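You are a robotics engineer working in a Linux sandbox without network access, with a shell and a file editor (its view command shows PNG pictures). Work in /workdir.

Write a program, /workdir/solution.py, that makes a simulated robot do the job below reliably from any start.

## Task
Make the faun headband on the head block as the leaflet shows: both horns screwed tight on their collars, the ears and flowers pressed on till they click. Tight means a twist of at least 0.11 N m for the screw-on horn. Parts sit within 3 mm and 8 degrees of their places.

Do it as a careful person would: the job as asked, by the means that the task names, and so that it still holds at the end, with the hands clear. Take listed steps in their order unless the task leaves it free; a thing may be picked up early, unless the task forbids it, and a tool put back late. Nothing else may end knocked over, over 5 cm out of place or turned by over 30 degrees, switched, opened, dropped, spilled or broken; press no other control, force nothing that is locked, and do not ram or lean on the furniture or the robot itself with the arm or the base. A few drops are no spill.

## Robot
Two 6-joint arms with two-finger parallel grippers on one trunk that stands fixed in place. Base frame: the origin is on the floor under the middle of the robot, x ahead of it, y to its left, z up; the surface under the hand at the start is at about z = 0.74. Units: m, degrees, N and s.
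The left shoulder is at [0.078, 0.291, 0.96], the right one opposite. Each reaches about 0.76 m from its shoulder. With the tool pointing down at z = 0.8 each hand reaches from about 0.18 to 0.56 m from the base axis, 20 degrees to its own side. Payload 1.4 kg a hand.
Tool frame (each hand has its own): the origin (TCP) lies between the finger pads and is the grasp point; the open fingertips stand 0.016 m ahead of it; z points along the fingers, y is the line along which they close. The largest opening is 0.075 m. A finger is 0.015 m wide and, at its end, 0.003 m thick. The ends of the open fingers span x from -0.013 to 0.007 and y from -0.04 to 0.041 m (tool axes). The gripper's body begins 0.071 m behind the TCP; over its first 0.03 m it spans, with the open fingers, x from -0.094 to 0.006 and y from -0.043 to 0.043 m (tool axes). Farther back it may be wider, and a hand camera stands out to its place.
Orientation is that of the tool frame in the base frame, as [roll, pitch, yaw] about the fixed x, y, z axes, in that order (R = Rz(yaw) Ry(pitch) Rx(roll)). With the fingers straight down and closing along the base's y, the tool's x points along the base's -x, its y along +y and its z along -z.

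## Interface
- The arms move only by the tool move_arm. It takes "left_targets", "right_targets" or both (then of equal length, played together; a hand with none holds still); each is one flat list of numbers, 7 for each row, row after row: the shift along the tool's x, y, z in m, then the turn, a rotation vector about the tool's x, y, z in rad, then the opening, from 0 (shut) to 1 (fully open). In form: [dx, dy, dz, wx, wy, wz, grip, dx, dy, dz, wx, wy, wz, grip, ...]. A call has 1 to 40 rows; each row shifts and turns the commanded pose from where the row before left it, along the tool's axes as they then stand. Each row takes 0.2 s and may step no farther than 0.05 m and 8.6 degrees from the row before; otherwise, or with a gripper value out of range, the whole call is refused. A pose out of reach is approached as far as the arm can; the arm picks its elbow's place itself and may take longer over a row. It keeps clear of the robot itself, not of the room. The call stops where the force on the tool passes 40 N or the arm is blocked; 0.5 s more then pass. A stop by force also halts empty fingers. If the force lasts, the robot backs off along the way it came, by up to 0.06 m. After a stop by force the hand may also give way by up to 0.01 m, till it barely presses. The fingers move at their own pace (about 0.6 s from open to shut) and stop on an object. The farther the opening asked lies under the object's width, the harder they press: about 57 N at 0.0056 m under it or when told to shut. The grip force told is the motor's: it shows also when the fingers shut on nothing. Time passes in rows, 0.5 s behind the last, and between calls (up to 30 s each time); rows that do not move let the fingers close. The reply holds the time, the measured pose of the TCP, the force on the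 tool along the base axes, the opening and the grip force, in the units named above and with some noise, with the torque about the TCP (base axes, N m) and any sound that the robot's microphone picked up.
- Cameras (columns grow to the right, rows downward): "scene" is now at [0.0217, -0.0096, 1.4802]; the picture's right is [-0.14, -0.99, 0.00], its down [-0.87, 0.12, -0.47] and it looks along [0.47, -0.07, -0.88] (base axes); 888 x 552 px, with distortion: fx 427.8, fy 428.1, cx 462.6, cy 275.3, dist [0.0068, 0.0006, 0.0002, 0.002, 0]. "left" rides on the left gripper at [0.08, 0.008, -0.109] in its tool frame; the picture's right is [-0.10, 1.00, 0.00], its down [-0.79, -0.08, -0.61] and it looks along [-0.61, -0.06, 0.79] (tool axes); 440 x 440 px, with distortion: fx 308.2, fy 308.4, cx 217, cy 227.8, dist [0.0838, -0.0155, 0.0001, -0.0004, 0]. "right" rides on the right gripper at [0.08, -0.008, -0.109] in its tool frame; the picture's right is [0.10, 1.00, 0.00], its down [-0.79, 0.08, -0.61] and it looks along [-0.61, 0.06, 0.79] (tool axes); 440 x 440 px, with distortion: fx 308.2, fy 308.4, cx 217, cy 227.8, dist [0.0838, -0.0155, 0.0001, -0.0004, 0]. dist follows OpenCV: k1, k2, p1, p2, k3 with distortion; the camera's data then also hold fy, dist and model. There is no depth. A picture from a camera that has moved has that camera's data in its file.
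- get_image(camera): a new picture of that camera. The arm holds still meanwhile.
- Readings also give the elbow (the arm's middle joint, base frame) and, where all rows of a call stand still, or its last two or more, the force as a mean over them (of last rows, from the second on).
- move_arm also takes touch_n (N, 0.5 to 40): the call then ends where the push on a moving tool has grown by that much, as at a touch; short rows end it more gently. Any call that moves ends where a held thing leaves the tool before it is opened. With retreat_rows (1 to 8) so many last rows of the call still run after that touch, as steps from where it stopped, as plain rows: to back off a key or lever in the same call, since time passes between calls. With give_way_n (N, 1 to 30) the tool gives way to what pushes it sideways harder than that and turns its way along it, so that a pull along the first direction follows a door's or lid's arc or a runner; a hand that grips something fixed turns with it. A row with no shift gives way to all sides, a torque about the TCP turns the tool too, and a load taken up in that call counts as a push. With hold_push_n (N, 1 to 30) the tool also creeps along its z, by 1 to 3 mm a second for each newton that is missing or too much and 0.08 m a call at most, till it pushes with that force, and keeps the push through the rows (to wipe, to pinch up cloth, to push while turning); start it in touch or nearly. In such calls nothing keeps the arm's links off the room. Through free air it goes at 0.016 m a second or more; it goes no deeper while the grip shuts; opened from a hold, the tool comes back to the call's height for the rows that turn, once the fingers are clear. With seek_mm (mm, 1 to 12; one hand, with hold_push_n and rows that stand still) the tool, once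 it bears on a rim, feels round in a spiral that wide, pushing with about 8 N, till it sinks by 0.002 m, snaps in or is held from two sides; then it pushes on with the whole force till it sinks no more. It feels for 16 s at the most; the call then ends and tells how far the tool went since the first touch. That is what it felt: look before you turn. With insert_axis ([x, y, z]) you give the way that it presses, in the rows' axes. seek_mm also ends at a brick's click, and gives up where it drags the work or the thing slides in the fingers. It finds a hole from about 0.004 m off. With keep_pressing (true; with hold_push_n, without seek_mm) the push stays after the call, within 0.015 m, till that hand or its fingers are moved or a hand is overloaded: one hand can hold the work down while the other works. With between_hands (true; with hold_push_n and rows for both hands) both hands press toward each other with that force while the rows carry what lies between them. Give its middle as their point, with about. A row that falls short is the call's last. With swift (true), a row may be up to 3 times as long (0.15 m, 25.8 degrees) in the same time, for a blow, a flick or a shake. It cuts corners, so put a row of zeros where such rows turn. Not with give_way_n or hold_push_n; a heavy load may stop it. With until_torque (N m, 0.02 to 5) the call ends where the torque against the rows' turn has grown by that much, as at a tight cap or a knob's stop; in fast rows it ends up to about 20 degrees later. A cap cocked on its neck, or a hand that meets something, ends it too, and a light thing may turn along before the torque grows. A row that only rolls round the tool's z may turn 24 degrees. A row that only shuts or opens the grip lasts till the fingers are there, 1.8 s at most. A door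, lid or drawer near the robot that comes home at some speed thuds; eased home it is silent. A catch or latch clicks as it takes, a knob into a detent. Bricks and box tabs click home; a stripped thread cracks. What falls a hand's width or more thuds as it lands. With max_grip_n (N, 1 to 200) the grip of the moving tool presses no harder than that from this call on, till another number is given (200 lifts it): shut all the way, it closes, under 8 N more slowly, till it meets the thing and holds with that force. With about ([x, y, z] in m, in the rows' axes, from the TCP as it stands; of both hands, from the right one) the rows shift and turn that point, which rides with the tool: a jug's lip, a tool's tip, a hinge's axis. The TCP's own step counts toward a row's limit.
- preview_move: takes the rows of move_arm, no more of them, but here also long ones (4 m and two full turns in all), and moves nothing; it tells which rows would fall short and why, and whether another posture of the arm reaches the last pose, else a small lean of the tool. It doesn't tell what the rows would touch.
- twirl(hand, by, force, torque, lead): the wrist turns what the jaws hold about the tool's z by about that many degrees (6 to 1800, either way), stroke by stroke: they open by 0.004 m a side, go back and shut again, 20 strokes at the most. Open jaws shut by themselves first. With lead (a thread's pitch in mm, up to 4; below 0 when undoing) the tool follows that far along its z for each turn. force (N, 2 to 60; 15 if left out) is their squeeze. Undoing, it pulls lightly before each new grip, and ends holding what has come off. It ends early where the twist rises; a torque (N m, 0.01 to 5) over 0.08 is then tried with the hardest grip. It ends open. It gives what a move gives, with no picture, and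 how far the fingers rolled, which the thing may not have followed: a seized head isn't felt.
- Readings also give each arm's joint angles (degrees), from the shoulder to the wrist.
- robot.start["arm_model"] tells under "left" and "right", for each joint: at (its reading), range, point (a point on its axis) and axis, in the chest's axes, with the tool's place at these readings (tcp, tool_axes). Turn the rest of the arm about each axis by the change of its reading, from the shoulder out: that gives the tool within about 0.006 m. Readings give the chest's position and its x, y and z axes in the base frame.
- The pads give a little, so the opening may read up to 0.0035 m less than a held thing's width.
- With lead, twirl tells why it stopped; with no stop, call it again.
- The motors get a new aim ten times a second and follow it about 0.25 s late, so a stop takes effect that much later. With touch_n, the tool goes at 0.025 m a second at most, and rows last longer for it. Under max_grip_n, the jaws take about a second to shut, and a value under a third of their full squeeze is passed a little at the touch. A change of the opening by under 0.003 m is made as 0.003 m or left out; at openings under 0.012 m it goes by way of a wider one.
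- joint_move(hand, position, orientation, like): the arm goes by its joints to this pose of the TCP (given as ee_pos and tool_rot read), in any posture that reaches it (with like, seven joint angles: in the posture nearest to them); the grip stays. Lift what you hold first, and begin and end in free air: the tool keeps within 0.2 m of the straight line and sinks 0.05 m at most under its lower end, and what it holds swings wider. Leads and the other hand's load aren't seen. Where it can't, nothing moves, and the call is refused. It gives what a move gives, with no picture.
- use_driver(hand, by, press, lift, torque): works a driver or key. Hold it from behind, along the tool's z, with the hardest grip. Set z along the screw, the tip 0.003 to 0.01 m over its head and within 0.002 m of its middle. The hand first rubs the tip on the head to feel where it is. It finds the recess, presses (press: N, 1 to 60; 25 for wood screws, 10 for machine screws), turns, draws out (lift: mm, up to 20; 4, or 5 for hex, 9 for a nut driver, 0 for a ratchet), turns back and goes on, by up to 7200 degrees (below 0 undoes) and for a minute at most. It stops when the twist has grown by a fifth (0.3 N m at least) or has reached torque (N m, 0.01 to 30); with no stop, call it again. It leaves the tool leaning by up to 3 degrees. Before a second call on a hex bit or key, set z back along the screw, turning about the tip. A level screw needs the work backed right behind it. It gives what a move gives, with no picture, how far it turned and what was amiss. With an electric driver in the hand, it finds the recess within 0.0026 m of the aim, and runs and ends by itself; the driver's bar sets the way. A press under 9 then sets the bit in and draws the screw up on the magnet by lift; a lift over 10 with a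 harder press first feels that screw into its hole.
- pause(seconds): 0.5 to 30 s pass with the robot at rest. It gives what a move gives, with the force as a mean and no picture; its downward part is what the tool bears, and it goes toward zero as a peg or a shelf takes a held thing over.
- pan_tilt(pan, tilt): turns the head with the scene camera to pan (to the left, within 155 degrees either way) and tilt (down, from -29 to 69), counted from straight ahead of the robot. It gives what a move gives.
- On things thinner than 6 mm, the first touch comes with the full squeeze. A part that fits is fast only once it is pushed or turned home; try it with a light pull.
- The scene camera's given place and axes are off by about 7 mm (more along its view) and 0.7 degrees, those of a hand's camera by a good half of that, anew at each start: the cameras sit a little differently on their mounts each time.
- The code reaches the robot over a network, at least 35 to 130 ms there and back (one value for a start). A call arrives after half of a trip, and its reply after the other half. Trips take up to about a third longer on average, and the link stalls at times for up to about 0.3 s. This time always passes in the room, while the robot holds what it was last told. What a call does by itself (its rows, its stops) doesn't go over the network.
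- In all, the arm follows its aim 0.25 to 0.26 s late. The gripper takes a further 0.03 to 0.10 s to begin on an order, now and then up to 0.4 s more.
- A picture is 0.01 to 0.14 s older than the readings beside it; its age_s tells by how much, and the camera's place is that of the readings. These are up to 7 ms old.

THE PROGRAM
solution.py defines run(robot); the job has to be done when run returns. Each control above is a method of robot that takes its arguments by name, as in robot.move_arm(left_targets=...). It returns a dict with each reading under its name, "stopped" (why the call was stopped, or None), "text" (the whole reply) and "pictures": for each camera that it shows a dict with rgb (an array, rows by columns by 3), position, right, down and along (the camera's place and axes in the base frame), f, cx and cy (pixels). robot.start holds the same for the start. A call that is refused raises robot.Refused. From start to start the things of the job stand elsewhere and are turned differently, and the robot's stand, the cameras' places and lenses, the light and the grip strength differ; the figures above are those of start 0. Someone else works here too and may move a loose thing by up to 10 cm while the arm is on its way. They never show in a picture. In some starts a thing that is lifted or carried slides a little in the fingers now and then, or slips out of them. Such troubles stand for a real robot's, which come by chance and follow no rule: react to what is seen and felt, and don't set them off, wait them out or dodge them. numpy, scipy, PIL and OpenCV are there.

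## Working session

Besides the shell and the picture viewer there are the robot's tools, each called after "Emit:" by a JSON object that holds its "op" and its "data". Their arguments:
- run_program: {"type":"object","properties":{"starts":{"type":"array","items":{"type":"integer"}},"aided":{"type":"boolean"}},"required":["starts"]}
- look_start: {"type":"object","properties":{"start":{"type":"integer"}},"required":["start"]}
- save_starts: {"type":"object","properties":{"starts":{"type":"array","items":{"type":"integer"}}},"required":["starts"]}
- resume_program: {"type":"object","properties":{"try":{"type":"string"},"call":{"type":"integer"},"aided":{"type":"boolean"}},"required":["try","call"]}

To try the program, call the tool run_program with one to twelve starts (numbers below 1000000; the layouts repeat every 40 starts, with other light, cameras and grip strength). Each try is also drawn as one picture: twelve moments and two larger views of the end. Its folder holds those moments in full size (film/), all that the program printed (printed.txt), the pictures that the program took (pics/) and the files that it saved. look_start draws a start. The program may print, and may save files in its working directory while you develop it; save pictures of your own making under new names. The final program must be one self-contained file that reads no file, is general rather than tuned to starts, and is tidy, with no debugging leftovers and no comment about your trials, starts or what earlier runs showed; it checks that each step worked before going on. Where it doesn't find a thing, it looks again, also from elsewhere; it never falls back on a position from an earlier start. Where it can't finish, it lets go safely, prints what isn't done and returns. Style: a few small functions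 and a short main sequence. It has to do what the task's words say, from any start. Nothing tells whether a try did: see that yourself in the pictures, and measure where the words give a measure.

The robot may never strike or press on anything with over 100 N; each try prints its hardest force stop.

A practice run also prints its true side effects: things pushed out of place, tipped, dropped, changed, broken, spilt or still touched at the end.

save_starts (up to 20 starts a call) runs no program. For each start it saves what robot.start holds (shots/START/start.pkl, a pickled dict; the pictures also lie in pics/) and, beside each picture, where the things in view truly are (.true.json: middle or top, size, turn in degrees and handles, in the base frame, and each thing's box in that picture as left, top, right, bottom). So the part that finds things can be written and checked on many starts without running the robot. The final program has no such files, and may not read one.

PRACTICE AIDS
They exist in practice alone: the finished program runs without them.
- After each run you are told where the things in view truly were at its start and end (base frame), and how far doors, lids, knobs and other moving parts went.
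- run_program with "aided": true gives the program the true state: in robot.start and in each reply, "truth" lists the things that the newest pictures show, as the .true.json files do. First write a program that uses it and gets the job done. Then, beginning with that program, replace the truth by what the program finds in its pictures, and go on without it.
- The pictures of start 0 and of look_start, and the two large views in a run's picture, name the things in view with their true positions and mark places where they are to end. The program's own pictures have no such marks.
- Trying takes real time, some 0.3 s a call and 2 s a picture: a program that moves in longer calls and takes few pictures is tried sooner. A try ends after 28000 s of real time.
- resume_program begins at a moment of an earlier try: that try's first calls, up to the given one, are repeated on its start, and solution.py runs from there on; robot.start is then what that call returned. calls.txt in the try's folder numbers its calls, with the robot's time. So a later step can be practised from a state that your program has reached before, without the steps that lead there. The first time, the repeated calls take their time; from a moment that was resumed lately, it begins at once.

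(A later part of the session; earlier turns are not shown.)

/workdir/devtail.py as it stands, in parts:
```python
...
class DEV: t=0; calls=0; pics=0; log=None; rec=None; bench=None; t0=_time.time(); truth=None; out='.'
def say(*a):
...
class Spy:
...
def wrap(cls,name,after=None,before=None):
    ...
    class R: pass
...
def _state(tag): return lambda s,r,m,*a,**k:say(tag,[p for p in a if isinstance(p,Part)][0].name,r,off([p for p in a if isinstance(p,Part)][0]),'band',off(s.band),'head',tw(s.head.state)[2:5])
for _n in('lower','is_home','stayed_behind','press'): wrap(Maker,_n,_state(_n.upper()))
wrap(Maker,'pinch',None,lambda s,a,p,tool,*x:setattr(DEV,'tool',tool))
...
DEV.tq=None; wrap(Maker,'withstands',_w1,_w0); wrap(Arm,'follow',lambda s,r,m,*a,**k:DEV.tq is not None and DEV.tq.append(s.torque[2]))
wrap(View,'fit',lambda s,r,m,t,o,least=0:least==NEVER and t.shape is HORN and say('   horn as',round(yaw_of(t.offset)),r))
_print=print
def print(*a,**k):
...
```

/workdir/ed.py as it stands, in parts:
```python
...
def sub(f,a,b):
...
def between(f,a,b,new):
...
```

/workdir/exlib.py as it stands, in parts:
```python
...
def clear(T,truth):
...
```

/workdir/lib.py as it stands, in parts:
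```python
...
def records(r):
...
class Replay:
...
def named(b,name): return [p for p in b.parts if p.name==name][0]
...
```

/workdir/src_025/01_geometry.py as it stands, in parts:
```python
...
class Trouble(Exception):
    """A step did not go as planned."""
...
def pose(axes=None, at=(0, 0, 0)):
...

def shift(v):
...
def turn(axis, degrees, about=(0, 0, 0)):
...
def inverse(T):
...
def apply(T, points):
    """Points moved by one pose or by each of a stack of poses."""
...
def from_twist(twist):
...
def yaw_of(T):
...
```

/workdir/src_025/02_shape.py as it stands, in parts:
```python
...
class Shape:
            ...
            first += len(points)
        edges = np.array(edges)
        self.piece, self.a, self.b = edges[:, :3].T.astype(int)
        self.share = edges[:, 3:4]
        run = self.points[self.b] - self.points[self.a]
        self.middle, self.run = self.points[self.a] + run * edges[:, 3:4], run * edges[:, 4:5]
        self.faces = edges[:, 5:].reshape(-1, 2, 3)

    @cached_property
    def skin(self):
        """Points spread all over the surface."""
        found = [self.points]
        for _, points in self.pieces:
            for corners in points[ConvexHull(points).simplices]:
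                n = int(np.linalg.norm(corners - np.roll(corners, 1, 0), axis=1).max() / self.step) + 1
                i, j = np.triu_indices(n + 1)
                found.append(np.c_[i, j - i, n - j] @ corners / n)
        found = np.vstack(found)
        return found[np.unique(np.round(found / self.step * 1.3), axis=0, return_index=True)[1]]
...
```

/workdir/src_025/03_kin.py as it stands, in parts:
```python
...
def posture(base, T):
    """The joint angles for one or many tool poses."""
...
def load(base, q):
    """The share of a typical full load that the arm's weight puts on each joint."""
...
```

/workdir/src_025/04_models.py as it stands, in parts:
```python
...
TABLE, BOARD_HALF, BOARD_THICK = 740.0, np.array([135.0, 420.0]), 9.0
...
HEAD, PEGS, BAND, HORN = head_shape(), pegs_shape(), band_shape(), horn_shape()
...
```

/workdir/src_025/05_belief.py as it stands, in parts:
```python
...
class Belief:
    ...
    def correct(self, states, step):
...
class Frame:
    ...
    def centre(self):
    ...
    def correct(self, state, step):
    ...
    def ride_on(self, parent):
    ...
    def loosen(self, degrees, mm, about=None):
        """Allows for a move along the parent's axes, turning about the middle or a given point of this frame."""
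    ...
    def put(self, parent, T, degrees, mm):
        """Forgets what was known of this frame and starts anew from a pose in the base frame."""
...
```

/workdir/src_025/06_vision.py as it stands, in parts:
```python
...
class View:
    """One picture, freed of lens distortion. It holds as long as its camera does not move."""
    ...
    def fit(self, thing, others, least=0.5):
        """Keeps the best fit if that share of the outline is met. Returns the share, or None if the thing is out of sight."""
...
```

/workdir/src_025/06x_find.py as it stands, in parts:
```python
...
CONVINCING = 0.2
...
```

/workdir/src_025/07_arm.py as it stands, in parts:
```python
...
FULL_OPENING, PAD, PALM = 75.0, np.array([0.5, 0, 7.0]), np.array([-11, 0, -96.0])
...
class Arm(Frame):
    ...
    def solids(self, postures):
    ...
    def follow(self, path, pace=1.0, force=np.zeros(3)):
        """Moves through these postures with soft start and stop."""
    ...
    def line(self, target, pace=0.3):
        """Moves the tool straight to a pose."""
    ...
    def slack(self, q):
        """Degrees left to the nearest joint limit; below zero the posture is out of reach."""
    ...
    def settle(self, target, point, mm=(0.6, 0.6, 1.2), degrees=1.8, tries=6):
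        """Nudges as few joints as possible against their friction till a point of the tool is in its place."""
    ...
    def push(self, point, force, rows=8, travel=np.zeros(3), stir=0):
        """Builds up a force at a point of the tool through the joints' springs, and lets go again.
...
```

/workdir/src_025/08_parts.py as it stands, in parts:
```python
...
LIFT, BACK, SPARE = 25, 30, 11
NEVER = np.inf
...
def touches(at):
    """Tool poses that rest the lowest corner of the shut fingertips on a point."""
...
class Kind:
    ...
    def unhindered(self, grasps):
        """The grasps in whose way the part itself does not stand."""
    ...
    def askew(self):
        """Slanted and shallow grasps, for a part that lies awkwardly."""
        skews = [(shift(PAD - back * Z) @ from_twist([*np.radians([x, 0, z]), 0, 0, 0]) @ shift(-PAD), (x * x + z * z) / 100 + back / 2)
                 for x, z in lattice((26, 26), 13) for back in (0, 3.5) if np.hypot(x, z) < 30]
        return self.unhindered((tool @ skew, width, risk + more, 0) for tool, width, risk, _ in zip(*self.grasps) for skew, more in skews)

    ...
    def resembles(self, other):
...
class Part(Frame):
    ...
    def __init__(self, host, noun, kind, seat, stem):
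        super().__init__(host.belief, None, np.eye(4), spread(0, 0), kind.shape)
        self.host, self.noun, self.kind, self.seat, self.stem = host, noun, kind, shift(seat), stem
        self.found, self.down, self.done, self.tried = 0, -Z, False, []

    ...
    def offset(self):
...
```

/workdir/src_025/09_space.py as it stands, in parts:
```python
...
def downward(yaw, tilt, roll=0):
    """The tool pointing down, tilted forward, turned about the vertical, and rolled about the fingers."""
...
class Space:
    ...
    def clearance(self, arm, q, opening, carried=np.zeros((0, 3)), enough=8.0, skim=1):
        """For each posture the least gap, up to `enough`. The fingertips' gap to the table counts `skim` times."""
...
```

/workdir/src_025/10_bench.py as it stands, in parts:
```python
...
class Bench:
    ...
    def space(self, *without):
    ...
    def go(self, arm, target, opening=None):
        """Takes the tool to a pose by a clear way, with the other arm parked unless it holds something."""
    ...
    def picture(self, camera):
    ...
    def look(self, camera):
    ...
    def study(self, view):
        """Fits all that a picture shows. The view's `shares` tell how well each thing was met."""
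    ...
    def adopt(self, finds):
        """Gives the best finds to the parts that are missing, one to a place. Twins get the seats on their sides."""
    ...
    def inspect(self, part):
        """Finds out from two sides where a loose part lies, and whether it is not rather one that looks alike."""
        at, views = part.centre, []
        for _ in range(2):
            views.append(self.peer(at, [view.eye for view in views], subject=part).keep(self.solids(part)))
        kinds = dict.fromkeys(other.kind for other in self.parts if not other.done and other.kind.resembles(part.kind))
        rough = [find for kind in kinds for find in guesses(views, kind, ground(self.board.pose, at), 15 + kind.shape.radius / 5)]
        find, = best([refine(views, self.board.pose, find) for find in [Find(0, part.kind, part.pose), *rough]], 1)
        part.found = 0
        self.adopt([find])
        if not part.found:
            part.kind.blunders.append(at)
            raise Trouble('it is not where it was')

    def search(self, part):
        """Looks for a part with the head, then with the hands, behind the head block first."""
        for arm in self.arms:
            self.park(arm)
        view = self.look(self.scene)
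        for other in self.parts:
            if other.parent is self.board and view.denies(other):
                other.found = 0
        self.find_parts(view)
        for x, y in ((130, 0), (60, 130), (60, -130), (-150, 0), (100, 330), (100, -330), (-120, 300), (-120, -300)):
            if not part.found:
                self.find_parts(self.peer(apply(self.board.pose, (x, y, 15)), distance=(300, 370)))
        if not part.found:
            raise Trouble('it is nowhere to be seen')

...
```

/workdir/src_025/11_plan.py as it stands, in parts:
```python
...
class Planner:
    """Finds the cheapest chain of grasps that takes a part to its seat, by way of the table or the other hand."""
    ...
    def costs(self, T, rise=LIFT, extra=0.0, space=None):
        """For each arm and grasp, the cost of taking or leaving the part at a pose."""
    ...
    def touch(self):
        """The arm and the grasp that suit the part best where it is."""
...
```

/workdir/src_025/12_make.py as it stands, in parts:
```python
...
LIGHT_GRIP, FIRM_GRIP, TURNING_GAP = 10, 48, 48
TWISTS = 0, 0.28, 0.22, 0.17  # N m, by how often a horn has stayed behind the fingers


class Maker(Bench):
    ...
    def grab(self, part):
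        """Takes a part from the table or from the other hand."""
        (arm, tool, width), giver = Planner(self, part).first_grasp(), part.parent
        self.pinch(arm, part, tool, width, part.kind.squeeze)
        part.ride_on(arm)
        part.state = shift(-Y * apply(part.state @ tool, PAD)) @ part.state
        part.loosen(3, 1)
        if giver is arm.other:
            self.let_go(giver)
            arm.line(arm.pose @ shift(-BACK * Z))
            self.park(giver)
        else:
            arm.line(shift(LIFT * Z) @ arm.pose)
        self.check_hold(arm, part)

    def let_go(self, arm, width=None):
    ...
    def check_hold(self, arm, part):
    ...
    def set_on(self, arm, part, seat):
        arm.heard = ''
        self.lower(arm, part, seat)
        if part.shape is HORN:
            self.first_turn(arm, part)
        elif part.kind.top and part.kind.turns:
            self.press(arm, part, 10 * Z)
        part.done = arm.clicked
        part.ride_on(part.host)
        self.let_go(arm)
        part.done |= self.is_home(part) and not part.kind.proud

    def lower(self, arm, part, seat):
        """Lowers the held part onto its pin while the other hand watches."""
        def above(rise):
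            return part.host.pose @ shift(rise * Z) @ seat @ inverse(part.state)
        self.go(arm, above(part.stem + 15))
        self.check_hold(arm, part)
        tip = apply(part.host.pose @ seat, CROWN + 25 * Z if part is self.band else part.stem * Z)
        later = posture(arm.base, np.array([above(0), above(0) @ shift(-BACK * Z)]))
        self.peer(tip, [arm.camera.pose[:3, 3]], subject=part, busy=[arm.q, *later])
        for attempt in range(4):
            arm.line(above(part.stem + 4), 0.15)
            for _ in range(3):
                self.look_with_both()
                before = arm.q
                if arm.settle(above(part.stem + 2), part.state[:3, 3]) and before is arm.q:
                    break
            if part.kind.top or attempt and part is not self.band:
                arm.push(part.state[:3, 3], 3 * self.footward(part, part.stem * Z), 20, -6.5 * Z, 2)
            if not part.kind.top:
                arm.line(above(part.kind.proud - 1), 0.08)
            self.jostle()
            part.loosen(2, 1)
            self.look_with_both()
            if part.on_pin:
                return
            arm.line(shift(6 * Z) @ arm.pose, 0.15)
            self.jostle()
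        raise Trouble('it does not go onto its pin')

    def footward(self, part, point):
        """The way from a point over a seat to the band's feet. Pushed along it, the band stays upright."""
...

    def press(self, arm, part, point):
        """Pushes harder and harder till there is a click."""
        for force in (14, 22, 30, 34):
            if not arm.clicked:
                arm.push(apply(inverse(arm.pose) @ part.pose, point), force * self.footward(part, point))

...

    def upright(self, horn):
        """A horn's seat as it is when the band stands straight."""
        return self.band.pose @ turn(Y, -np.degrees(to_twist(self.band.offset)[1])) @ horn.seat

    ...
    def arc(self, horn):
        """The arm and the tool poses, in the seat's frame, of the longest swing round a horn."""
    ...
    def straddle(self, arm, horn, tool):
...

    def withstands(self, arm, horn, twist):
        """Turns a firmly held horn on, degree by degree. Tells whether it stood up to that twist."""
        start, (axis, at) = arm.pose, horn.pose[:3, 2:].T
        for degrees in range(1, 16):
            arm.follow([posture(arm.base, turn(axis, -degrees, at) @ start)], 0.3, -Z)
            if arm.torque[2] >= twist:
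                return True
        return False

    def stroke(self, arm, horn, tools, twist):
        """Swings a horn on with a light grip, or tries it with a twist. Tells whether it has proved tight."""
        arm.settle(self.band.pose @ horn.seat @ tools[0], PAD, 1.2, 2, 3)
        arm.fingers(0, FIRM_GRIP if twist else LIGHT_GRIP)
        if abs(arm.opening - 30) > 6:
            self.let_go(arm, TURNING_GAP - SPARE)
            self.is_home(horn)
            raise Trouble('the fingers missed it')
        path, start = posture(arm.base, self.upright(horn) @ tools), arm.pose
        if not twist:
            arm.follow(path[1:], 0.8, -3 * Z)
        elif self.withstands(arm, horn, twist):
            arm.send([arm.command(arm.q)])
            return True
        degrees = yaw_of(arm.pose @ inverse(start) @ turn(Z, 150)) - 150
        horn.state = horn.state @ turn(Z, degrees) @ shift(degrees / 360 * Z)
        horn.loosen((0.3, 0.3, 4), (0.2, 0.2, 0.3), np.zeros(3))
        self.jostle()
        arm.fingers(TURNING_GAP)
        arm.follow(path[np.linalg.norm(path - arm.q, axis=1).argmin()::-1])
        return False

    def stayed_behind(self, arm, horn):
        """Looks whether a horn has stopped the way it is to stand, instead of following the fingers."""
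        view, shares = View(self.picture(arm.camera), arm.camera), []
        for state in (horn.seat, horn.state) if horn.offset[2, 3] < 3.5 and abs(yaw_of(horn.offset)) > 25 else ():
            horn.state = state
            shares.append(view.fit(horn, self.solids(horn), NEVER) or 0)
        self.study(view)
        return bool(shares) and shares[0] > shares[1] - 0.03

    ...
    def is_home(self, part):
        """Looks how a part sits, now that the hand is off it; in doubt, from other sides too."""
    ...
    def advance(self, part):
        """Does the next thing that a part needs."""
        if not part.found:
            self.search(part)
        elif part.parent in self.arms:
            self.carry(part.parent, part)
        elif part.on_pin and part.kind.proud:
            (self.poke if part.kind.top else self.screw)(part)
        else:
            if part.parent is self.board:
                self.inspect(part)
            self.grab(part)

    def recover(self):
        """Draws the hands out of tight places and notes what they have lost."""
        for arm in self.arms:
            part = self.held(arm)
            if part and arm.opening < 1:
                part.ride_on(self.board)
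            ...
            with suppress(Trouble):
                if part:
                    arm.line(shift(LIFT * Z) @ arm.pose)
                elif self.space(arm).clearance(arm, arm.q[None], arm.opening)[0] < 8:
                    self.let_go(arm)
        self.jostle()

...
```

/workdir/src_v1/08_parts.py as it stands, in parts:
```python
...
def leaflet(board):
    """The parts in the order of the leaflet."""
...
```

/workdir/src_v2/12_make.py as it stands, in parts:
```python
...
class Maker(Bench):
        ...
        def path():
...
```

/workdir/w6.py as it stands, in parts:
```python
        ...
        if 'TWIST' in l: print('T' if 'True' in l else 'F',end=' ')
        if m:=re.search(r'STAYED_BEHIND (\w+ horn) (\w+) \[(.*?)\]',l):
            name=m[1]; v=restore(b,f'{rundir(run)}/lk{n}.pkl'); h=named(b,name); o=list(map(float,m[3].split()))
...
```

View /workdir/v/m.png

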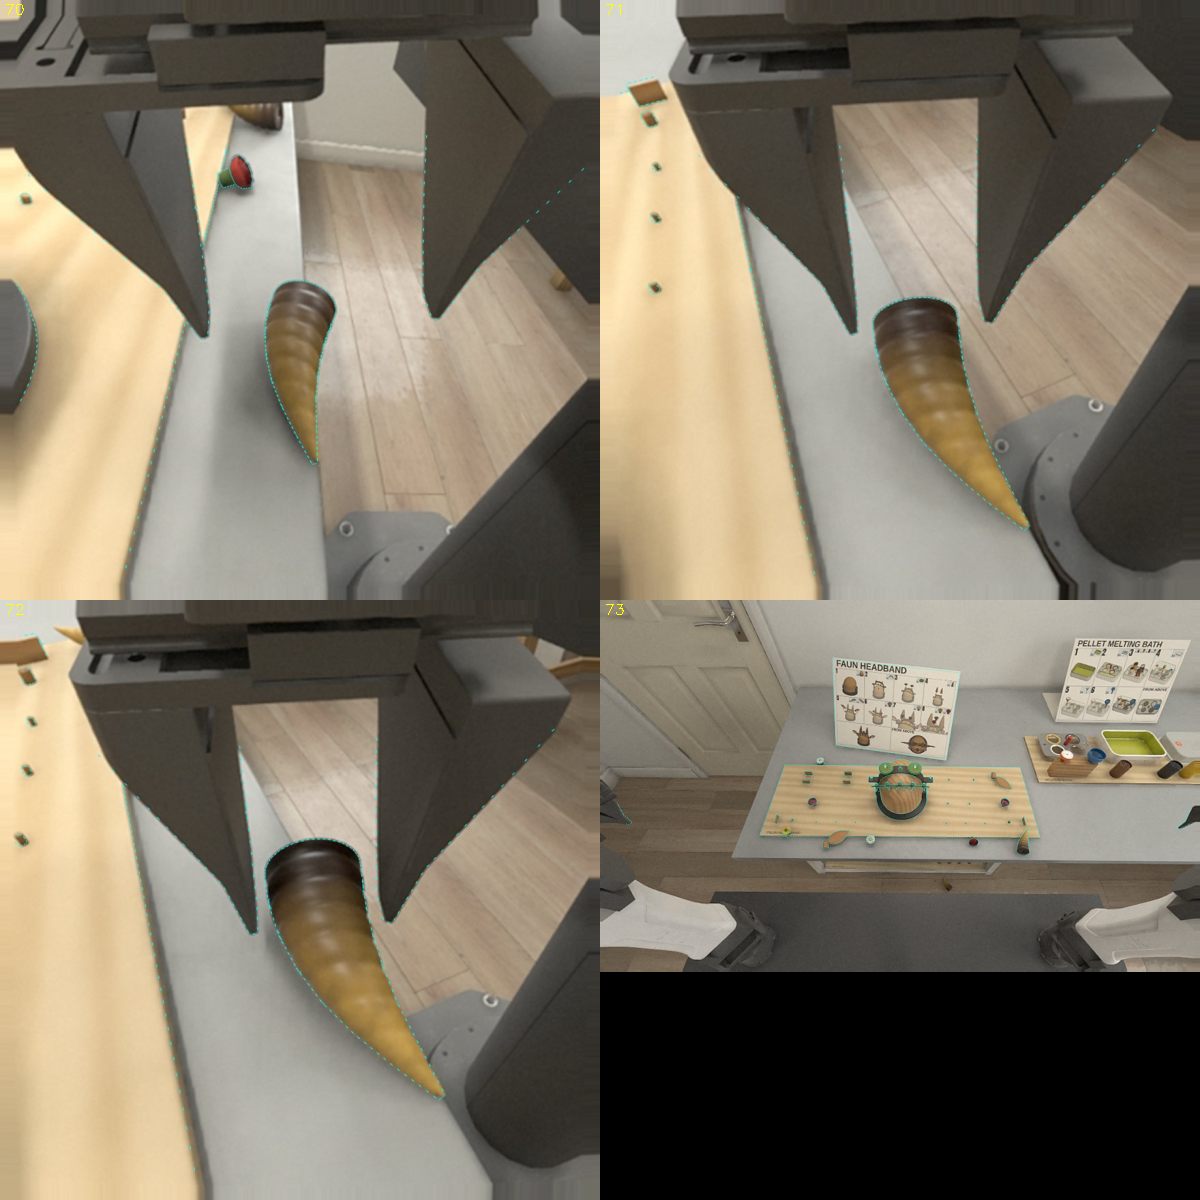

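```bash
cd /workdir && ls shots | tr '\n' ' '; cat w5.py; cat lib.py; cat ed.py; cat fake.py | head -120
```

```text
0 1 10 11 12 13 14 15 16 17 18 19 2 20 21 22 23 24 25 26 27 28 29 3 30 31 32 33 34 35 36 37 38 39 4 5 6 7 8 9 from lib import *
L=pickle.load(open('layouts.pkl','rb')); b=Maker(Replay('022'))
for a in b.arms: a.read=np.radians([55*a.sign,0,90,75,0,0]); a.correct(0*a.state,np.zeros(42))
for s in map(int,sys.argv[1:]):
    d=L[s]; b.board.state=d['board']; b.leaflet.state=d['leaflet']; out=[]
    for p,(fo,T,seat) in zip(b.parts,d['parts']): p.seat=seat; p.down=-T[2,:3]; p.found,p.parent,p.state=fo,b.board,T
    for p in b.parts:
        if p.found:
            c=Planner(b,p).costs(p.pose).min()
            if c>9:
                c2=Planner(b,p,p.kind.askew).costs(p.pose,10).min() if c==NEVER else 0
                out.append(f'{p.name} {c:.0f}/{c2:.0f} at {p.centre.round()} tilt {angle(p.pose[:3,2],Z):.0f}')
        else: out.append(p.name+' ?')
        p.found,p.parent,p.state=1,p.host,p.seat
    print(s,d['board'][:2,3].round(),*out,sep=' | ',flush=True)
import glob,pickle,sys,time,os
exec(''.join(open(f).read() for f in sorted(glob.glob('/workdir/src/*.py')))+open('/workdir/devtail.py').read())
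DEV.out='/workdir/v'
def rundir(r): return sorted(glob.glob('/workdir/runs/%s*'%r),key=len)[0]
def records(r):
    f=open(rundir(r)+'/rec.pkl','rb'); out=[]
    while True:
        try: out.append(pickle.load(f))
        except EOFError: return out
class Replay:
    Refused=RuntimeError
    def __init__(s,r,first=0): s.rec=records(r); s.start=s.rec[0]; s.k=first
    def __getattr__(s,name):
        def f(**kw):
            s.k+=1; n,k,r=s.rec[s.k]; assert n==name,(s.k,n,name); return r
        return f
def at_call(r,call):
    """the state at the last look before this call, after studying it"""
    import re
    n=[int(m[2]) for m in re.finditer(r' c(\d+)\]  pic(\d+)',open(rundir(r)+'/log.txt').read()) if int(m[1])<=call][-1]
    b=Maker(Replay(r)); v=restore(b,f'{rundir(r)}/lk{n}.pkl'); return b,v,n
def named(b,name): return [p for p in b.parts if p.name==name][0]
print=_print
import glob
def sub(f,a,b):
    f=glob.glob('/workdir/src/%s_*'%f)[0] if f[:2].isdigit() else '/workdir/'+f
    s=open(f).read(); assert s.count(a)==1,(f,s.count(a),a); open(f,'w').write(s.replace(a,b))
def between(f,a,b,new):
    f=glob.glob('/workdir/src/%s_*'%f)[0] if f[:2].isdigit() else '/workdir/'+f
    s=open(f).read(); assert s.count(a)==1,(f,s.count(a),a); i=s.index(a); j=s.index(b,i+1) if b else len(s); open(f,'w').write(s[:i]+new+s[j:])
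# dry run with an ideal robot and ideal sight: python fake.py start firstpart lastpart
from lib import *
from lib import _print
L=pickle.load(open('layouts.pkl','rb')); s=int(sys.argv[1]); DEV.out=f'/workdir/v/fake{s}'; os.makedirs(DEV.out,exist_ok=True)
class Fake:
    Refused=RuntimeError
    def __init__(f): f.start=records('022')[0]; f.t=0; f.w={'left':75,'right':75}; f.n=0
    def reply(f):
        r=dict(stopped=None,text='heard: click' if DEV.pushing else '',t=f.t); DEV.t=f.t; DEV.calls+=1
        for a in b.arms:
            q=posture(a.base,f.T[a.name]); fl=-a.sign
            r[a.name+'_joint angles']=np.insert(np.degrees(q)*(fl,1,1,1,fl,fl)+(0,0,0,0,90,0),2,0); r[a.name+'_ee_pos']=chain(a.base,q)[0][:3,3]/1000; r[a.name+'_width']=f.w[a.name]/1000; r[a.name+'_wrist_torque']=[0,0,.3]; r[a.name+'_finger_force']=r[a.name+'_ft_force']=0
        DEV.last=r; return r
    def joint_move(f,**k): f.t+=.8; return f.reply()
    def move_arm(f,**k):
        for a in b.arms:
            for row in np.reshape(k.get(a.name+'_targets',[]),(-1,7)):
                f.T[a.name]=f.T[a.name]@from_twist([*row[3:6],*row[:3]*1000]); f.t+=.2
                f.w[a.name]=row[6]*75 if row[6]>0 else min(f.w[a.name],f.width.get(a.name,0))
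        f.t+=.7; return f.reply()
LAG*=0; LAG_DOUBT*=0; STIFFNESS*=100
f=Fake(); b=Maker(f); d=L[s]; b.board.state=d['board']; b.leaflet.state=d['leaflet']; f.width={}
for a in b.arms: a.read=np.radians([55*a.sign,0,90,75,0,0]); a.correct(0*a.state,np.zeros(42)); a.aim=a.pose
f.T={a.name:a.pose for a in b.arms}; first,last=int(sys.argv[2]),int(sys.argv[3])
for p,(fo,T,seat) in zip(b.parts,d['parts']): p.seat=seat; p.down=-T[2,:3]; p.found,p.parent,p.state=fo,b.board,T
nouns=[p.noun for p in b.parts]; b.parts.sort(key=lambda p:(nouns.index(p.noun),-p.seat[1,3]))
for p in b.parts[:first]: p.found,p.parent,p.state,p.done=1,p.host,p.seat,True
class V:
    def __init__(v,c): v.eye=c.pose[:3,3]; f.t+=2; f.n+=1; say(' look',c.name)
    def shows(v,t): return True
Bench.look=lambda s,c:V(c)
def insp(s,p): s.peer(p.centre,[s.peer(p.centre,subject=p).eye],subject=p)
Bench.inspect=insp
def nosearch(s,p): raise Trouble('nowhere')
Bench.search=nosearch
wrap(Maker,'pinch',None,lambda s,a,p,t,w,fo:f.width.update({a.name:w-1}))
wrap(Maker,'poke',None,lambda s,p:f.width.clear())
def _st(s,a,h,t,testing): f.width[a.name]=31
Maker.stayed_behind=lambda s,a,h:True
wrap(Maker,'stroke',None,_st)
t0=time.time()
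for p in b.parts[first:last+1]:
    t=f.t
    try: b.fit_on(p)
    except Trouble as e: print(s,'FAILED',e); b.clear_away(); p.found,p.parent,p.state,p.done=1,p.host,p.seat,True
    _print(f'{p.noun[:3]}{f.t-t:.0f}',end=' ',flush=True)
if last==12: b.band.state=b.band.state@turn(Y,3); b.straighten(); b.clear_away()
_print('|',s,'t',round(f.t),'looks',f.n,'cpu',round(time.time()-t0))
```

```bash
cd /workdir && export OMP_NUM_THREADS=1; (timeout 550 python w5.py 5 8 24 25 26 27 28 29 30 > v/w5a.txt 2>&1 &) ; timeout 550 python w5.py 31 32 33 34 35 36 37 38 39 > v/w5b.txt 2>&1; sleep 20; cat v/w5a.txt v/w5b.txt | tr -s ' ' | cut -c1-260
```

```text
5 | [335. 122.] | left ear inf/10 at [222. 289. 754.] tilt 91
8 | [335. -74.] | left collar inf/inf at [ 181. -109. 751.] tilt 17
Traceback (most recent call last):
 File "/workdir/w5.py", line 5, in <module>
 d=L[s]; b.board.state=d['board']; b.leaflet.state=d['leaflet']; out=[]
 ~^^^
KeyError: 24
Traceback (most recent call last):
 File "/workdir/w5.py", line 5, in <module>
 d=L[s]; b.board.state=d['board']; b.leaflet.state=d['leaflet']; out=[]
 ~^^^
KeyError: 31
```

```bash
cd /workdir && grep -l "layouts.pkl" *.py; cat > e6.py <<'E'
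import json,glob
for s in range(40):
    f=glob.glob(f'shots/{s}/pics/*scene*.true.json')[0]; T=json.load(open(f)); T=T if isinstance(T,list) else T['things']
    head=[t for t in T if 'head block' in t['name']][0]; c=lambda t:t.get('centre') or t.get('middle') or t.get('top')
    P=[t for t in T if any(k in t['name'] for k in('vine','moss','screw-on','faun ear','rose','daisy','sunfl'))]
    print(s,[round(x*1000) for x in c(head)[:2]],len(P),[(t['name'].split()[-1],round(c(t)[0]*1000),round(c(t)[1]*1000)) for t in P if c(t)[0]<0.25 or c(t)[0]>0.66 or abs(c(t)[1])>.56])
E
python e6.py
```

```text
cov.py
fake.py
lay.py
w5.py
0 [480, -25] 13 []
1 [380, -25] 13 [('rose', 234, -124)]
2 [480, 75] 13 []
3 [480, 125] 12 [('ear', 419, 565)]
4 [480, 75] 13 []Traceback (most recent call last):
  File "/workdir/e6.py", line 4, in <module>
    head=[t for t in T if 'head block' in t['name']][0]; c=lambda t:t.get('centre') or t.get('middle') or t.get('top')
         ~~~~~~~~~~~~~~~~~~~~~~~~~~~~~~~~~~~~~~~~~~~^^^
IndexError: list index out of range
```

```bash
cd /workdir && sed -i "s/if 'head block' in t\['name'\]\]\[0\]/if 'head block' in t['name']]; head=head[0] if head else {'centre':[0,0]}/" e6.py && python e6.py | tail -35; cat lay.py
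```

```text
5 [0, 0] 13 [('collar', 214, 2), ('ear', 207, 295), ('rose', 201, -317), ('rose', 182, 459), ('sunflower', 199, 568)]
6 [380, -25] 13 [('collar', 239, -232), ('horn', 229, -129), ('ear', 233, 72), ('horn', 247, -326)]
7 [480, 125] 13 []
8 [330, -75] 13 [('collar', 181, -108), ('daisy', 182, 246), ('rose', 187, 363), ('rose', 243, -426)]
9 [430, 125] 12 []
10 [430, -25] 12 []
11 [430, -25] 13 []
12 [430, 25] 13 []
13 [480, 25] 13 []
14 [380, -25] 13 [('collar', 241, -245), ('rose', 232, 175)]
15 [380, -75] 13 [('rose', 237, -100), ('rose', 226, -395), ('sunflower', 229, 42)]
16 [0, 0] 13 []
17 [380, 75] 13 [('rose', 230, -102)]
18 [0, 0] 13 [('rose', 743, 268)]
19 [480, 25] 12 []
20 [480, 75] 11 []
21 [480, 25] 13 []
22 [530, -25] 13 [('collar', 668, -73)]
23 [380, 75] 13 [('collar', 247, -190), ('horn', 210, 21)]
24 [480, -25] 13 []
25 [380, 25] 13 [('collar', 233, -207), ('rose', 227, -32), ('sunflower', 230, 64)]
26 [430, 75] 13 []
27 [0, 0] 13 []
28 [480, -25] 11 []
29 [430, 75] 11 []
30 [380, 75] 13 [('daisy', 232, -33)]
31 [0, 0] 13 [('sunflower', 683, 208)]
32 [430, -75] 13 []
33 [480, -25] 12 []
34 [480, 125] 13 []
35 [480, 25] 12 []
36 [0, 0] 13 []
37 [380, 25] 13 [('ear', 236, 362), ('ear', 240, -400), ('rose', 234, -80)]
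38 [430, 25] 13 []
39 [430, 125] 13 []
# layouts.pkl: for each start the board, head, leaflet and the poses of the parts
from h1 import *
try: L=pickle.load(open('layouts.pkl','rb'))
except Exception: L={}
for s in map(int,sys.argv[1:]):
    V=load_views(s); d=[d for d in V if d['cam']=='scene'][0]
    if s<12:
        for p in b.parts: p.found=0
        v=setup(b,d); b.belief.cov*=0; b.find_leaflet(v); F=[Find(sc,KIND[k[1]],T) for k,(T,sc) in FITS.items() if k[0]==s]
    else:
        restore(b,sorted(glob.glob(f'runs/02*_start{s}/ck*.pkl'),key=lambda f:int(f.split('ck')[-1][:-4]))[-1]); F=[Find(.21,p.kind,p.pose) for p in b.parts if p.found]; B=b.board.pose
        for p in b.parts: p.found=0
        for k,ds in groups(V).items():
            views=[setup(b,d).keep(b.solids()) for d in ds[:2]]; kind=KIND[k[0]]
            F+=[f._replace(pose=B@inverse(b.board.pose)@f.pose) for f in best([refine(views,b.board.pose,f) for f in best(guesses(views,kind,ground(b.board.pose,np.array(k[1:])),15+kind.shape.radius/5),8)],1)]
        b.board.state=B
    b.adopt(F); L[s]=dict(board=b.board.state,leaflet=b.leaflet.state,parts=[(p.found,p.state,p.seat) for p in b.parts]); print(s,[p.name for p in b.parts if not p.found],end=' ')
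pickle.dump(L,open('layouts.pkl','wb'))
```

```bash
cd /workdir && cat src/03_kin.py | head -40; cat > e7.py <<'E'
from lib import *
L=pickle.load(open('layouts.pkl','rb')); b=Maker(Replay('022'))
for a in b.arms: a.read=np.radians([55*a.sign,0,90,75,0,0]); a.correct(0*a.state,np.zeros(42))
for s,name in ((8,'collar'),(5,'ear')):
    d=L[s]; b.board.state=d['board']; b.leaflet.state=d['leaflet']
    for p,(fo,T,seat) in zip(b.parts,d['parts']): p.seat=seat; p.down=-T[2,:3]; p.found,p.parent,p.state=fo,b.board,T
    p=min((p for p in b.parts if p.noun==name),key=lambda p:p.centre[0]); b.band.parent,b.band.state=b.head,b.band.seat
    sp=b.space(p,*b.arms); print(s,p.centre,b.head.pose[:3,3])
    ypr=np.array(list(itertools.product(range(0,360,15),(0,15,30,45,55,65),range(-180,180,30))))
    tools=np.array([shift(p.centre+5*Z)@downward(*x)@shift(-12.6*Z) for x in ypr])
    for a in b.arms:
        q=posture(a.base,tools); sl=a.slack(q); ok=sl>2; cl=np.full(len(q),-99.); cl[ok]=sp.clearance(a,q[ok],0)
        print(a.name,ok.sum(),(cl>0).sum(),[(ypr[k].tolist(),round(sl[k]),round(cl[k])) for k in np.argsort(-cl-sl/100)[:6]])
E
export OMP_NUM_THREADS=1; python e7.py
```

```text
# ---------------------------------------------------------------- kinematics

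SHOULDER_OUT, UPPER_ARM, FOREARM, FOREARM_BEND, WRIST = 20.0, 264.0, 252.24, np.radians(13.76), 74.1
TOOL, WRIST_MOTOR, MAST = np.array([44.0, 0, 166.2]), 70, 70
LIMITS = np.radians([(-120, 120), (-60, 118), (27, 170), (-88, 88), (-88, 88), (-118, 118)])


def spin(axis, radians):
    """Rotation matrices about base axis 0, 1 or 2."""
    i, j = (axis + 1) % 3, (axis + 2) % 3
    R = np.zeros(np.shape(radians) + (3, 3))
    R[..., axis, axis] = 1
    R[..., i, i] = R[..., j, j] = np.cos(radians)
    R[..., j, i], R[..., i, j] = np.sin(radians), -np.sin(radians)
    return R


def chain(base, q):
    """The tool's pose and a point and the axis of each joint, for one or many postures."""
    q = np.moveaxis(np.asarray(q, float), -1, 0)
    swing = spin(2, q[0])
    pitched = swing @ spin(1, q[1] + q[2] + q[3])
    R = pitched @ spin(0, q[4]) @ spin(2, q[5])
    shoulder = base + SHOULDER_OUT * swing[..., 0]
    elbow = shoulder + UPPER_ARM * (swing @ spin(1, q[1]))[..., 2]
    wrist = elbow + FOREARM * (swing @ spin(1, q[1] + q[2] - FOREARM_BEND))[..., 2]
    hub = wrist + WRIST * pitched[..., 2]
    T = np.zeros(R.shape[:-2] + (4, 4))
    T[..., :3, :3], T[..., :3, 3], T[..., 3, 3] = R, hub + R @ TOOL, 1
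    points = np.stack([base + 0 * hub, shoulder, elbow, wrist, hub - WRIST_MOTOR * pitched[..., 0], hub], -2)
    axes = np.stack([swing[..., 2], *[swing[..., 1]] * 3, pitched[..., 0], R[..., 2]], -2)
    return T, points, axes


def posture(base, T):
    """The joint angles for one or many tool poses."""
    R = T[..., :3, :3]
    x, y, z = np.moveaxis(T[..., :3, 3] - R @ TOOL - base, -1, 0)
8 [ 180.98 -108.7   750.52] [334.64 -74.15 751.4 ]
left 818 0 [([240, 15, -120], 54, -3), ([225, 15, -120], 50, -3), ([210, 15, -120], 42, -3), ([255, 15, -120], 38, -3), ([195, 15, -120], 33, -3), ([150, 15, 120], 24, -3)]
right 988 0 [([255, 15, -120], 47, -3), ([240, 15, -120], 47, -3), ([225, 15, -120], 44, -3), ([165, 15, 120], 42, -3), ([210, 15, -120], 41, -3), ([150, 15, 120], 38, -3)]
5 [221.82 289.4  754.17] [334.66 121.69 748.97]
left 1019 166 [([210, 30, -90], 41, 8), ([150, 30, 90], 40, 8), ([195, 30, -90], 39, 8), ([225, 30, -90], 39, 8), ([180, 15, -180], 35, 8), ([165, 15, 150], 34, 8)]
right 217 3 [([90, 45, 0], 46, 2), ([90, 30, 0], 8, 2), ([75, 15, 120], 2, 0), ([75, 30, 120], 2, -2), ([105, 30, 150], 3, -4), ([120, 55, -30], 47, -5)]
```

View /workdir/shots/8/pics/000_scene.png

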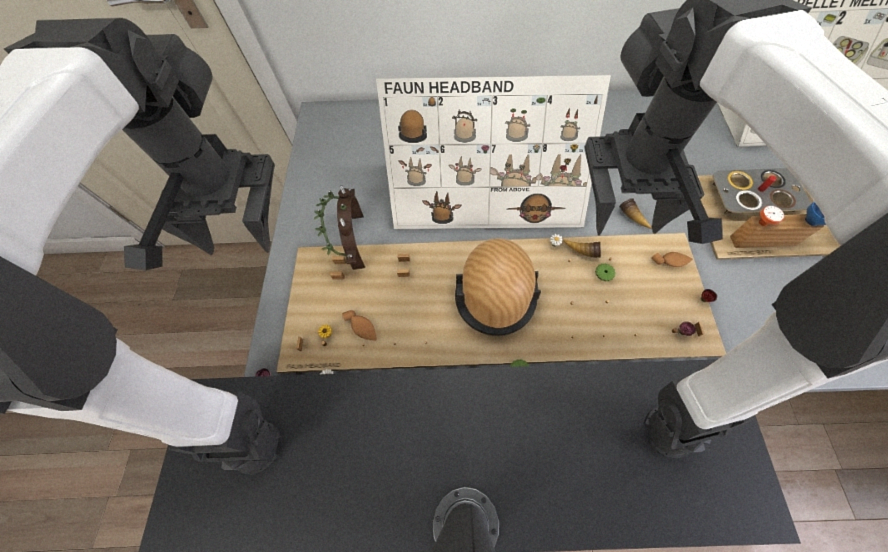

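```bash
cd /workdir && cat > p26.py <<'E'
from ed import *
# askew: a slanted closing line is the worse the wider the grasp
between('08','        skews = [(shift(PAD','\n    @cached_property\n    def crowding','''        skews = [(shift(PAD - back * Z) @ from_twist([*np.radians([x, 0, z]), 0, 0, 0]) @ shift(-PAD), x, (z / 10) ** 2 + back / 2)
                 for x, z in lattice((26, 39), 13) for back in (0, 3.5) if np.hypot(x, z) < 40]
        return self.unhindered((tool @ skew, width, risk + more + (slant * width / 130) ** 2, 0)
                               for tool, width, risk, _ in zip(*self.grasps) for skew, slant, more in skews)
''')
# look-alikes
sub('10','''        part.found = 0
        self.adopt([find])
''','''        part.found = 0
        if find.score > 2 * CONVINCING:
            min((other for other in self.parts if other.kind is find.kind and not other.done), key=lambda other: other.found).found = 0
        self.adopt([find])
''')
sub('10','''        """Looks for a part with the head, then with the hands, behind the head block first."""''',
'''        """Looks for a part with the head, then with the hands, and last among what has been taken for other parts."""''')
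sub('10','''        if not part.found:
            raise Trouble('it is nowhere to be seen')''','''        for other in sorted(self.parts, key=lambda other: not other.kind.resembles(part.kind)):
            if not part.found and other.found and other.parent is self.board:
                with suppress(Trouble):
                    self.inspect(other)
        if not part.found:
            raise Trouble('it is nowhere to be seen')''')
# lifting
sub('12','''            arm.line(shift(LIFT * Z) @ arm.pose)
        self.check_hold(arm, part)
''','''            self.lift(arm, part)
        self.check_hold(arm, part)

    def lift(self, arm, part):
        """Lifts a part, away from the table's edge where there is room for that."""
        inward = np.clip(-BOARD_HALF[0] - apply(inverse(self.board.pose), part.centre)[0], 0, LIFT) * X
        raised = shift(LIFT * Z) @ arm.pose
        roomy = self.space(arm, part).clearance(arm, posture(arm.base, shift(inward) @ raised)[None], arm.opening)[0] > 7
        arm.line(shift(inward * roomy) @ raised)
''')
# pressing
between('12','        elif part.kind.top and part.kind.turns:','\n    def lower','''        elif part.kind.top and part.kind.turns:
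            self.press(arm, part, 10 * Z, (14, 19))
        part.done = arm.clicked and bool(part.kind.top)
        part.ride_on(part.host)
        self.let_go(arm)
        part.done |= self.is_home(part) and not part.kind.proud
''')
between('12','    def press(self','\n    def upright','''    def press(self, arm, part, point, forces):
        """Pushes harder and harder till there is a click. A light stirring before each push rights a part that has caught."""
        own, way = apply(inverse(arm.pose) @ part.pose, point), self.footward(part, point)
        for force in forces:
            with suppress(Trouble):
                aside = (apply(part.host.pose @ part.seat, point) - apply(arm.pose, own)).clip(-3, 3) * (1, 1, 0)
                if not arm.clicked:
                    arm.push(own, 3 * way, 20, aside - 1.5 * Z, 2 if force == forces[0] else 3)
                if not arm.clicked:
                    arm.push(own, force * way)

    def poke(self, part):
        """Presses a part home with the shut fingertips."""
        arm, tool, _ = Planner(self, part, part.kind.unhindered(touches(part.kind.top * Z))).touch()
        arm.heard = ''
        self.go(arm, part.pose @ shift(10 * Z) @ tool @ shift(-15 * Z), 0)
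        self.look(arm.camera)
        arm.line(part.pose @ shift(3 * Z) @ tool)
        self.look(arm.camera)
        arm.settle(part.pose @ shift(2 * Z) @ tool, PAD, 1, 3, 5)
        arm.line(part.pose @ shift(-1.5 * Z) @ tool, 0.08)
        self.press(arm, part, part.kind.top * Z, (14, 21, 30))
        part.done, part.pokes = arm.clicked, part.pokes + 1
        arm.line(part.pose @ shift(10 * Z) @ tool @ shift(-15 * Z))
        self.is_home(part)
        if not part.done:
            raise Trouble('it does not click')
''')
sub('12','''        elif part.on_pin and part.kind.proud:
            (self.poke if part.kind.top else self.screw)(part)
        else:
''','''        elif part.on_pin and part.kind.proud and part.pokes < 3:
            (self.poke if part.kind.top else self.screw)(part)
        else:
            part.pokes = 0
''')
sub('08','self.found, self.down, self.done, self.tried = 0, -Z, False, []','self.found, self.down, self.tried, self.pokes, self.done = 0, -Z, [], 0, False')
sub('12','''                if part:
                    arm.line(shift(LIFT * Z) @ arm.pose)
''','''                if part and part.on_pin:
                    part.ride_on(part.host)
                    self.let_go(arm)
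                elif part:
                    arm.line(shift(LIFT * Z) @ arm.pose)
''')
# horns
sub('12','''TWISTS = 0, 0.28, 0.22, 0.17  # N m, by how often a horn has stayed behind the fingers
''','')
between('12','    def withstands','\n    def stroke','''    def withstands(self, arm, horn, twist):
        """Turns a firmly held horn on, degree by degree. Tells whether it stood up to that twist, in N m."""
        start, (axis, at), before = arm.pose, horn.pose[:3, 2:].T, 0
        for degrees in range(1, 16):
            arm.follow([posture(arm.base, turn(axis, -degrees, at) @ start)], 0.3, -Z)
            if before + arm.torque[2] >= 2 * twist:
                return True
            before = arm.torque[2]
        return False
''')
sub('12','def stroke(self, arm, horn, tools, twist):','def stroke(self, arm, horn, tools, twist=0):')
between('12','    def stayed_behind','        self.let_go(arm, TURNING_GAP - SPARE)\n        horn.done','''    def has_arrived(self, arm, horn):
        """Looks how far a horn has stayed behind the fingers, and whether it now stands as it is to end."""
        view, followed = View(self.picture(arm.camera), arm.camera), horn.state

        def share(lag):
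            horn.state = followed @ turn(Z, lag)
            return view.fit(horn, self.solids(horn), NEVER) or 0
        low = horn.offset[2, 3] < 3.5
        shares = {lag: share(lag) - lag / 5000 for lag in (0, 20, 40, -yaw_of(horn.offset) % 360 * low)}
        if max(shares.values()) < 0.7:
            shares |= {lag: share(lag) - 0.1 for lag in range(60, 350, 25)}
        horn.state = followed @ turn(Z, max(shares, key=shares.get))
        self.study(view)
        return low and abs(yaw_of(horn.offset)) < 22

    def screw(self, horn):
        """Turns a horn down its thread, a millimetre a turn. The last swings end just past where it may get tight."""
        (arm, tools), stays, tight = self.arc(horn), 0, False
        self.straddle(arm, horn, tools[0])
        for _ in range(600 // len(tools) + 8):
            enough = int((yaw_of(horn.offset) + 25) % 360 + 30) // 5 if horn.offset[2, 3] < 2.5 else None
            self.stroke(arm, horn, tools[:enough])
            stays = stays + 1 if self.has_arrived(arm, horn) else 0
            if tight := stays > 0 and self.stroke(arm, horn, tools, max(0.34 - 0.04 * stays, 0.2)):
                horn.put(self.band, self.band.pose @ horn.seat, (0.5, 0.5, 8), (0.3, 0.3, 1))
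                break
''')
sub('12','horn.loosen((0.3, 0.3, 4), (0.2, 0.2, 0.3), np.zeros(3))','horn.loosen((0.3, 0.3, 8), (0.2, 0.2, 0.3), np.zeros(3))')
sub('devtail.py',"'stayed_behind'","'has_arrived'")
sub('devtail.py',"""wrap(View,'fit',lambda s,r,m,t,o,least=0:least==NEVER and t.shape is HORN and say('   horn as',round(yaw_of(t.offset)),r))""",
"""DEV.sh=[]; wrap(View,'fit',lambda s,r,m,t,o,least=0:least==NEVER and t.shape is HORN and DEV.sh.append('%d:%.2f'%(yaw_of(t.offset),r or 0)))
wrap(Maker,'has_arrived',lambda *a:(say('   horn as',*DEV.sh),DEV.sh.clear()))""")
sub('fake.py','Maker.stayed_behind=','Maker.has_arrived=')
sub('w6.py','STAYED_BEHIND','HAS_ARRIVED'); sub('w6.py',"        if m:=re.search(r'horn as \\S+ (\\S+)',l): sh.append(m[1][1:])\n","")
E
python p26.py && cat > e8.py <<'E'
from lib import *
L=pickle.load(open('layouts.pkl','rb')); b=Maker(Replay('022'))
for a in b.arms: a.read=np.radians([55*a.sign,0,90,75,0,0]); a.correct(0*a.state,np.zeros(42))
d=L[5]; b.board.state=d['board']; b.leaflet.state=d['leaflet']
for p,(fo,T,seat) in zip(b.parts,d['parts']): p.seat=seat; p.down=-T[2,:3]; p.found,p.parent,p.state=fo,b.board,T
for p in b.parts[:5]: p.found,p.parent,p.state=1,p.host,p.seat
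p=named(b,'left ear'); t=time.time(); P=Planner(b,p,p.kind.askew); c=P.costs(p.pose,10); print(time.time()-t,c.shape); print(p.pose)
for k in np.argsort(c.ravel())[:10]:
    a,g=np.unravel_index(k,c.shape); T=p.pose@P.grasps.tools[g]; print(a,round(c[a,g],1),round(P.grasps.risks[g],1),P.grasps.widths[g],P.grasps.tools[g][:3,1],'world y',T[:3,1],'z',T[:3,2])
E
export OMP_NUM_THREADS=1; python e8.py
```

```text
4.622941017150879 (2, 12890)
[[  0.05   0.35   0.94 188.11]
 [ -0.09  -0.93   0.35 307.46]
 [  0.99  -0.1   -0.01 757.45]
 [  0.     0.     0.     1.  ]]
0 17.6 15.0 22 [ 0.22 -0.43 -0.87] world y [-0.96  0.07  0.27] z [-0.27  0.06 -0.96]
0 22.1 20.3 37 [-0.22 -0.24  0.94] world y [ 0.79  0.58 -0.21] z [-0.21 -0.06 -0.98]
0 24.8 17.9 37 [-0.22 -0.24  0.94] world y [ 0.79  0.58 -0.21] z [-0.21 -0.06 -0.98]
0 26.6 20.3 37 [-0.22 -0.64  0.74] world y [ 0.45  0.88 -0.16] z [-0.18 -0.09 -0.98]
0 68.5 66.5 37 [-0.15 -0.88  0.44] world y [ 0.09  0.99 -0.07] z [-0.59  0.   -0.81]
1 inf 18.6 22 [-0.    0.63 -0.78] world y [-0.51 -0.86 -0.06] z [ 0.05 -0.09  0.99]
1 inf 13.2 22 [ 0.22 -0.43 -0.87] world y [-0.96  0.07  0.27] z [ 0.27 -0.06  0.96]
1 inf 15.0 22 [ 0.22 -0.43 -0.87] world y [-0.96  0.07  0.27] z [ 0.27 -0.06  0.96]
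1 inf 8.1 22 [ 0.22 -0.22 -0.95] world y [-0.96 -0.15  0.26] z [ 0.26 -0.03  0.96]
1 inf 6.4 22 [ 0.22  0.   -0.97] world y [-0.9  -0.37  0.24] z [ 0.26 -0.01  0.97]
```

```bash
cd /workdir && cat > e9.py <<'E'
from lib import *
L=pickle.load(open('layouts.pkl','rb'))
for d in sorted(glob.glob('runs/025*')):
    run=os.path.basename(d); R=records(run); prev=R[0]; P=[]; bx,by=L[int(run[9:])]['board'][:2,3]
    for n,kw,r in R[1:]:
        if isinstance(r,str) or n=='get_image': continue
        for s in('left','right'):
            if s+'_targets' in kw and prev[s+'_finger_force']>15 and prev[s+'_width']>.003:
                T=pose(Rotation.from_euler('xyz',prev[s+'_tool_rot'],degrees=True).as_matrix(),1000*np.array(prev[s+'_ee_pos']))
                rows=np.reshape(kw[s+'_targets'],(-1,7))
                for row in rows:
                    T=T@from_twist([*row[3:6],*row[:3]*1000])
                    if np.linalg.norm(row[:3])>.003 and np.linalg.norm(r[s+'_ft_force'])<10>np.linalg.norm(prev[s+'_ft_force']): P.append(T[:3,3]-(bx,by,749))
        prev=r
    P=np.array(P); print(run,len(P),'x<-170: %.2f'%(P[:,0]<-170).mean(),'x<-200: %.2f'%(P[:,0]<-200).mean(),'|y|>450 %.2f'%(abs(P[:,1])>450).mean(),'z',np.percentile(P[:,2],[25,50,75,95]).round())
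E
python e9.py
```

```text
025_start0 1470 x<-170: 0.00 x<-200: 0.00 |y|>450 0.00 z [151. 186. 218. 398.]
025_start1 2017 x<-170: 0.00 x<-200: 0.00 |y|>450 0.00 z [165. 180. 185. 276.]
025_start10 1364 x<-170: 0.00 x<-200: 0.00 |y|>450 0.00 z [151. 191. 203. 279.]
025_start12 1206 x<-170: 0.01 x<-200: 0.00 |y|>450 0.00 z [148. 189. 211. 358.]
025_start13 1039 x<-170: 0.02 x<-200: 0.00 |y|>450 0.00 z [162. 191. 217. 353.]
025_start18 1668 x<-170: 0.00 x<-200: 0.00 |y|>450 0.00 z [164. 188. 206. 332.]
025_start2 2024 x<-170: 0.00 x<-200: 0.00 |y|>450 0.01 z [151. 178. 184. 279.]
025_start3 1346 x<-170: 0.00 x<-200: 0.00 |y|>450 0.01 z [145. 182. 197. 282.]
025_start4 1548 x<-170: 0.01 x<-200: 0.00 |y|>450 0.00 z [148. 185. 204. 312.]
025_start5 855 x<-170: 0.00 x<-200: 0.00 |y|>450 0.00 z [129. 175. 201. 290.]
025_start6 2095 x<-170: 0.00 x<-200: 0.00 |y|>450 0.00 z [150. 178. 204. 323.]
025_start9 1063 x<-170: 0.00 x<-200: 0.00 |y|>450 0.00 z [142. 187. 224. 327.]
```

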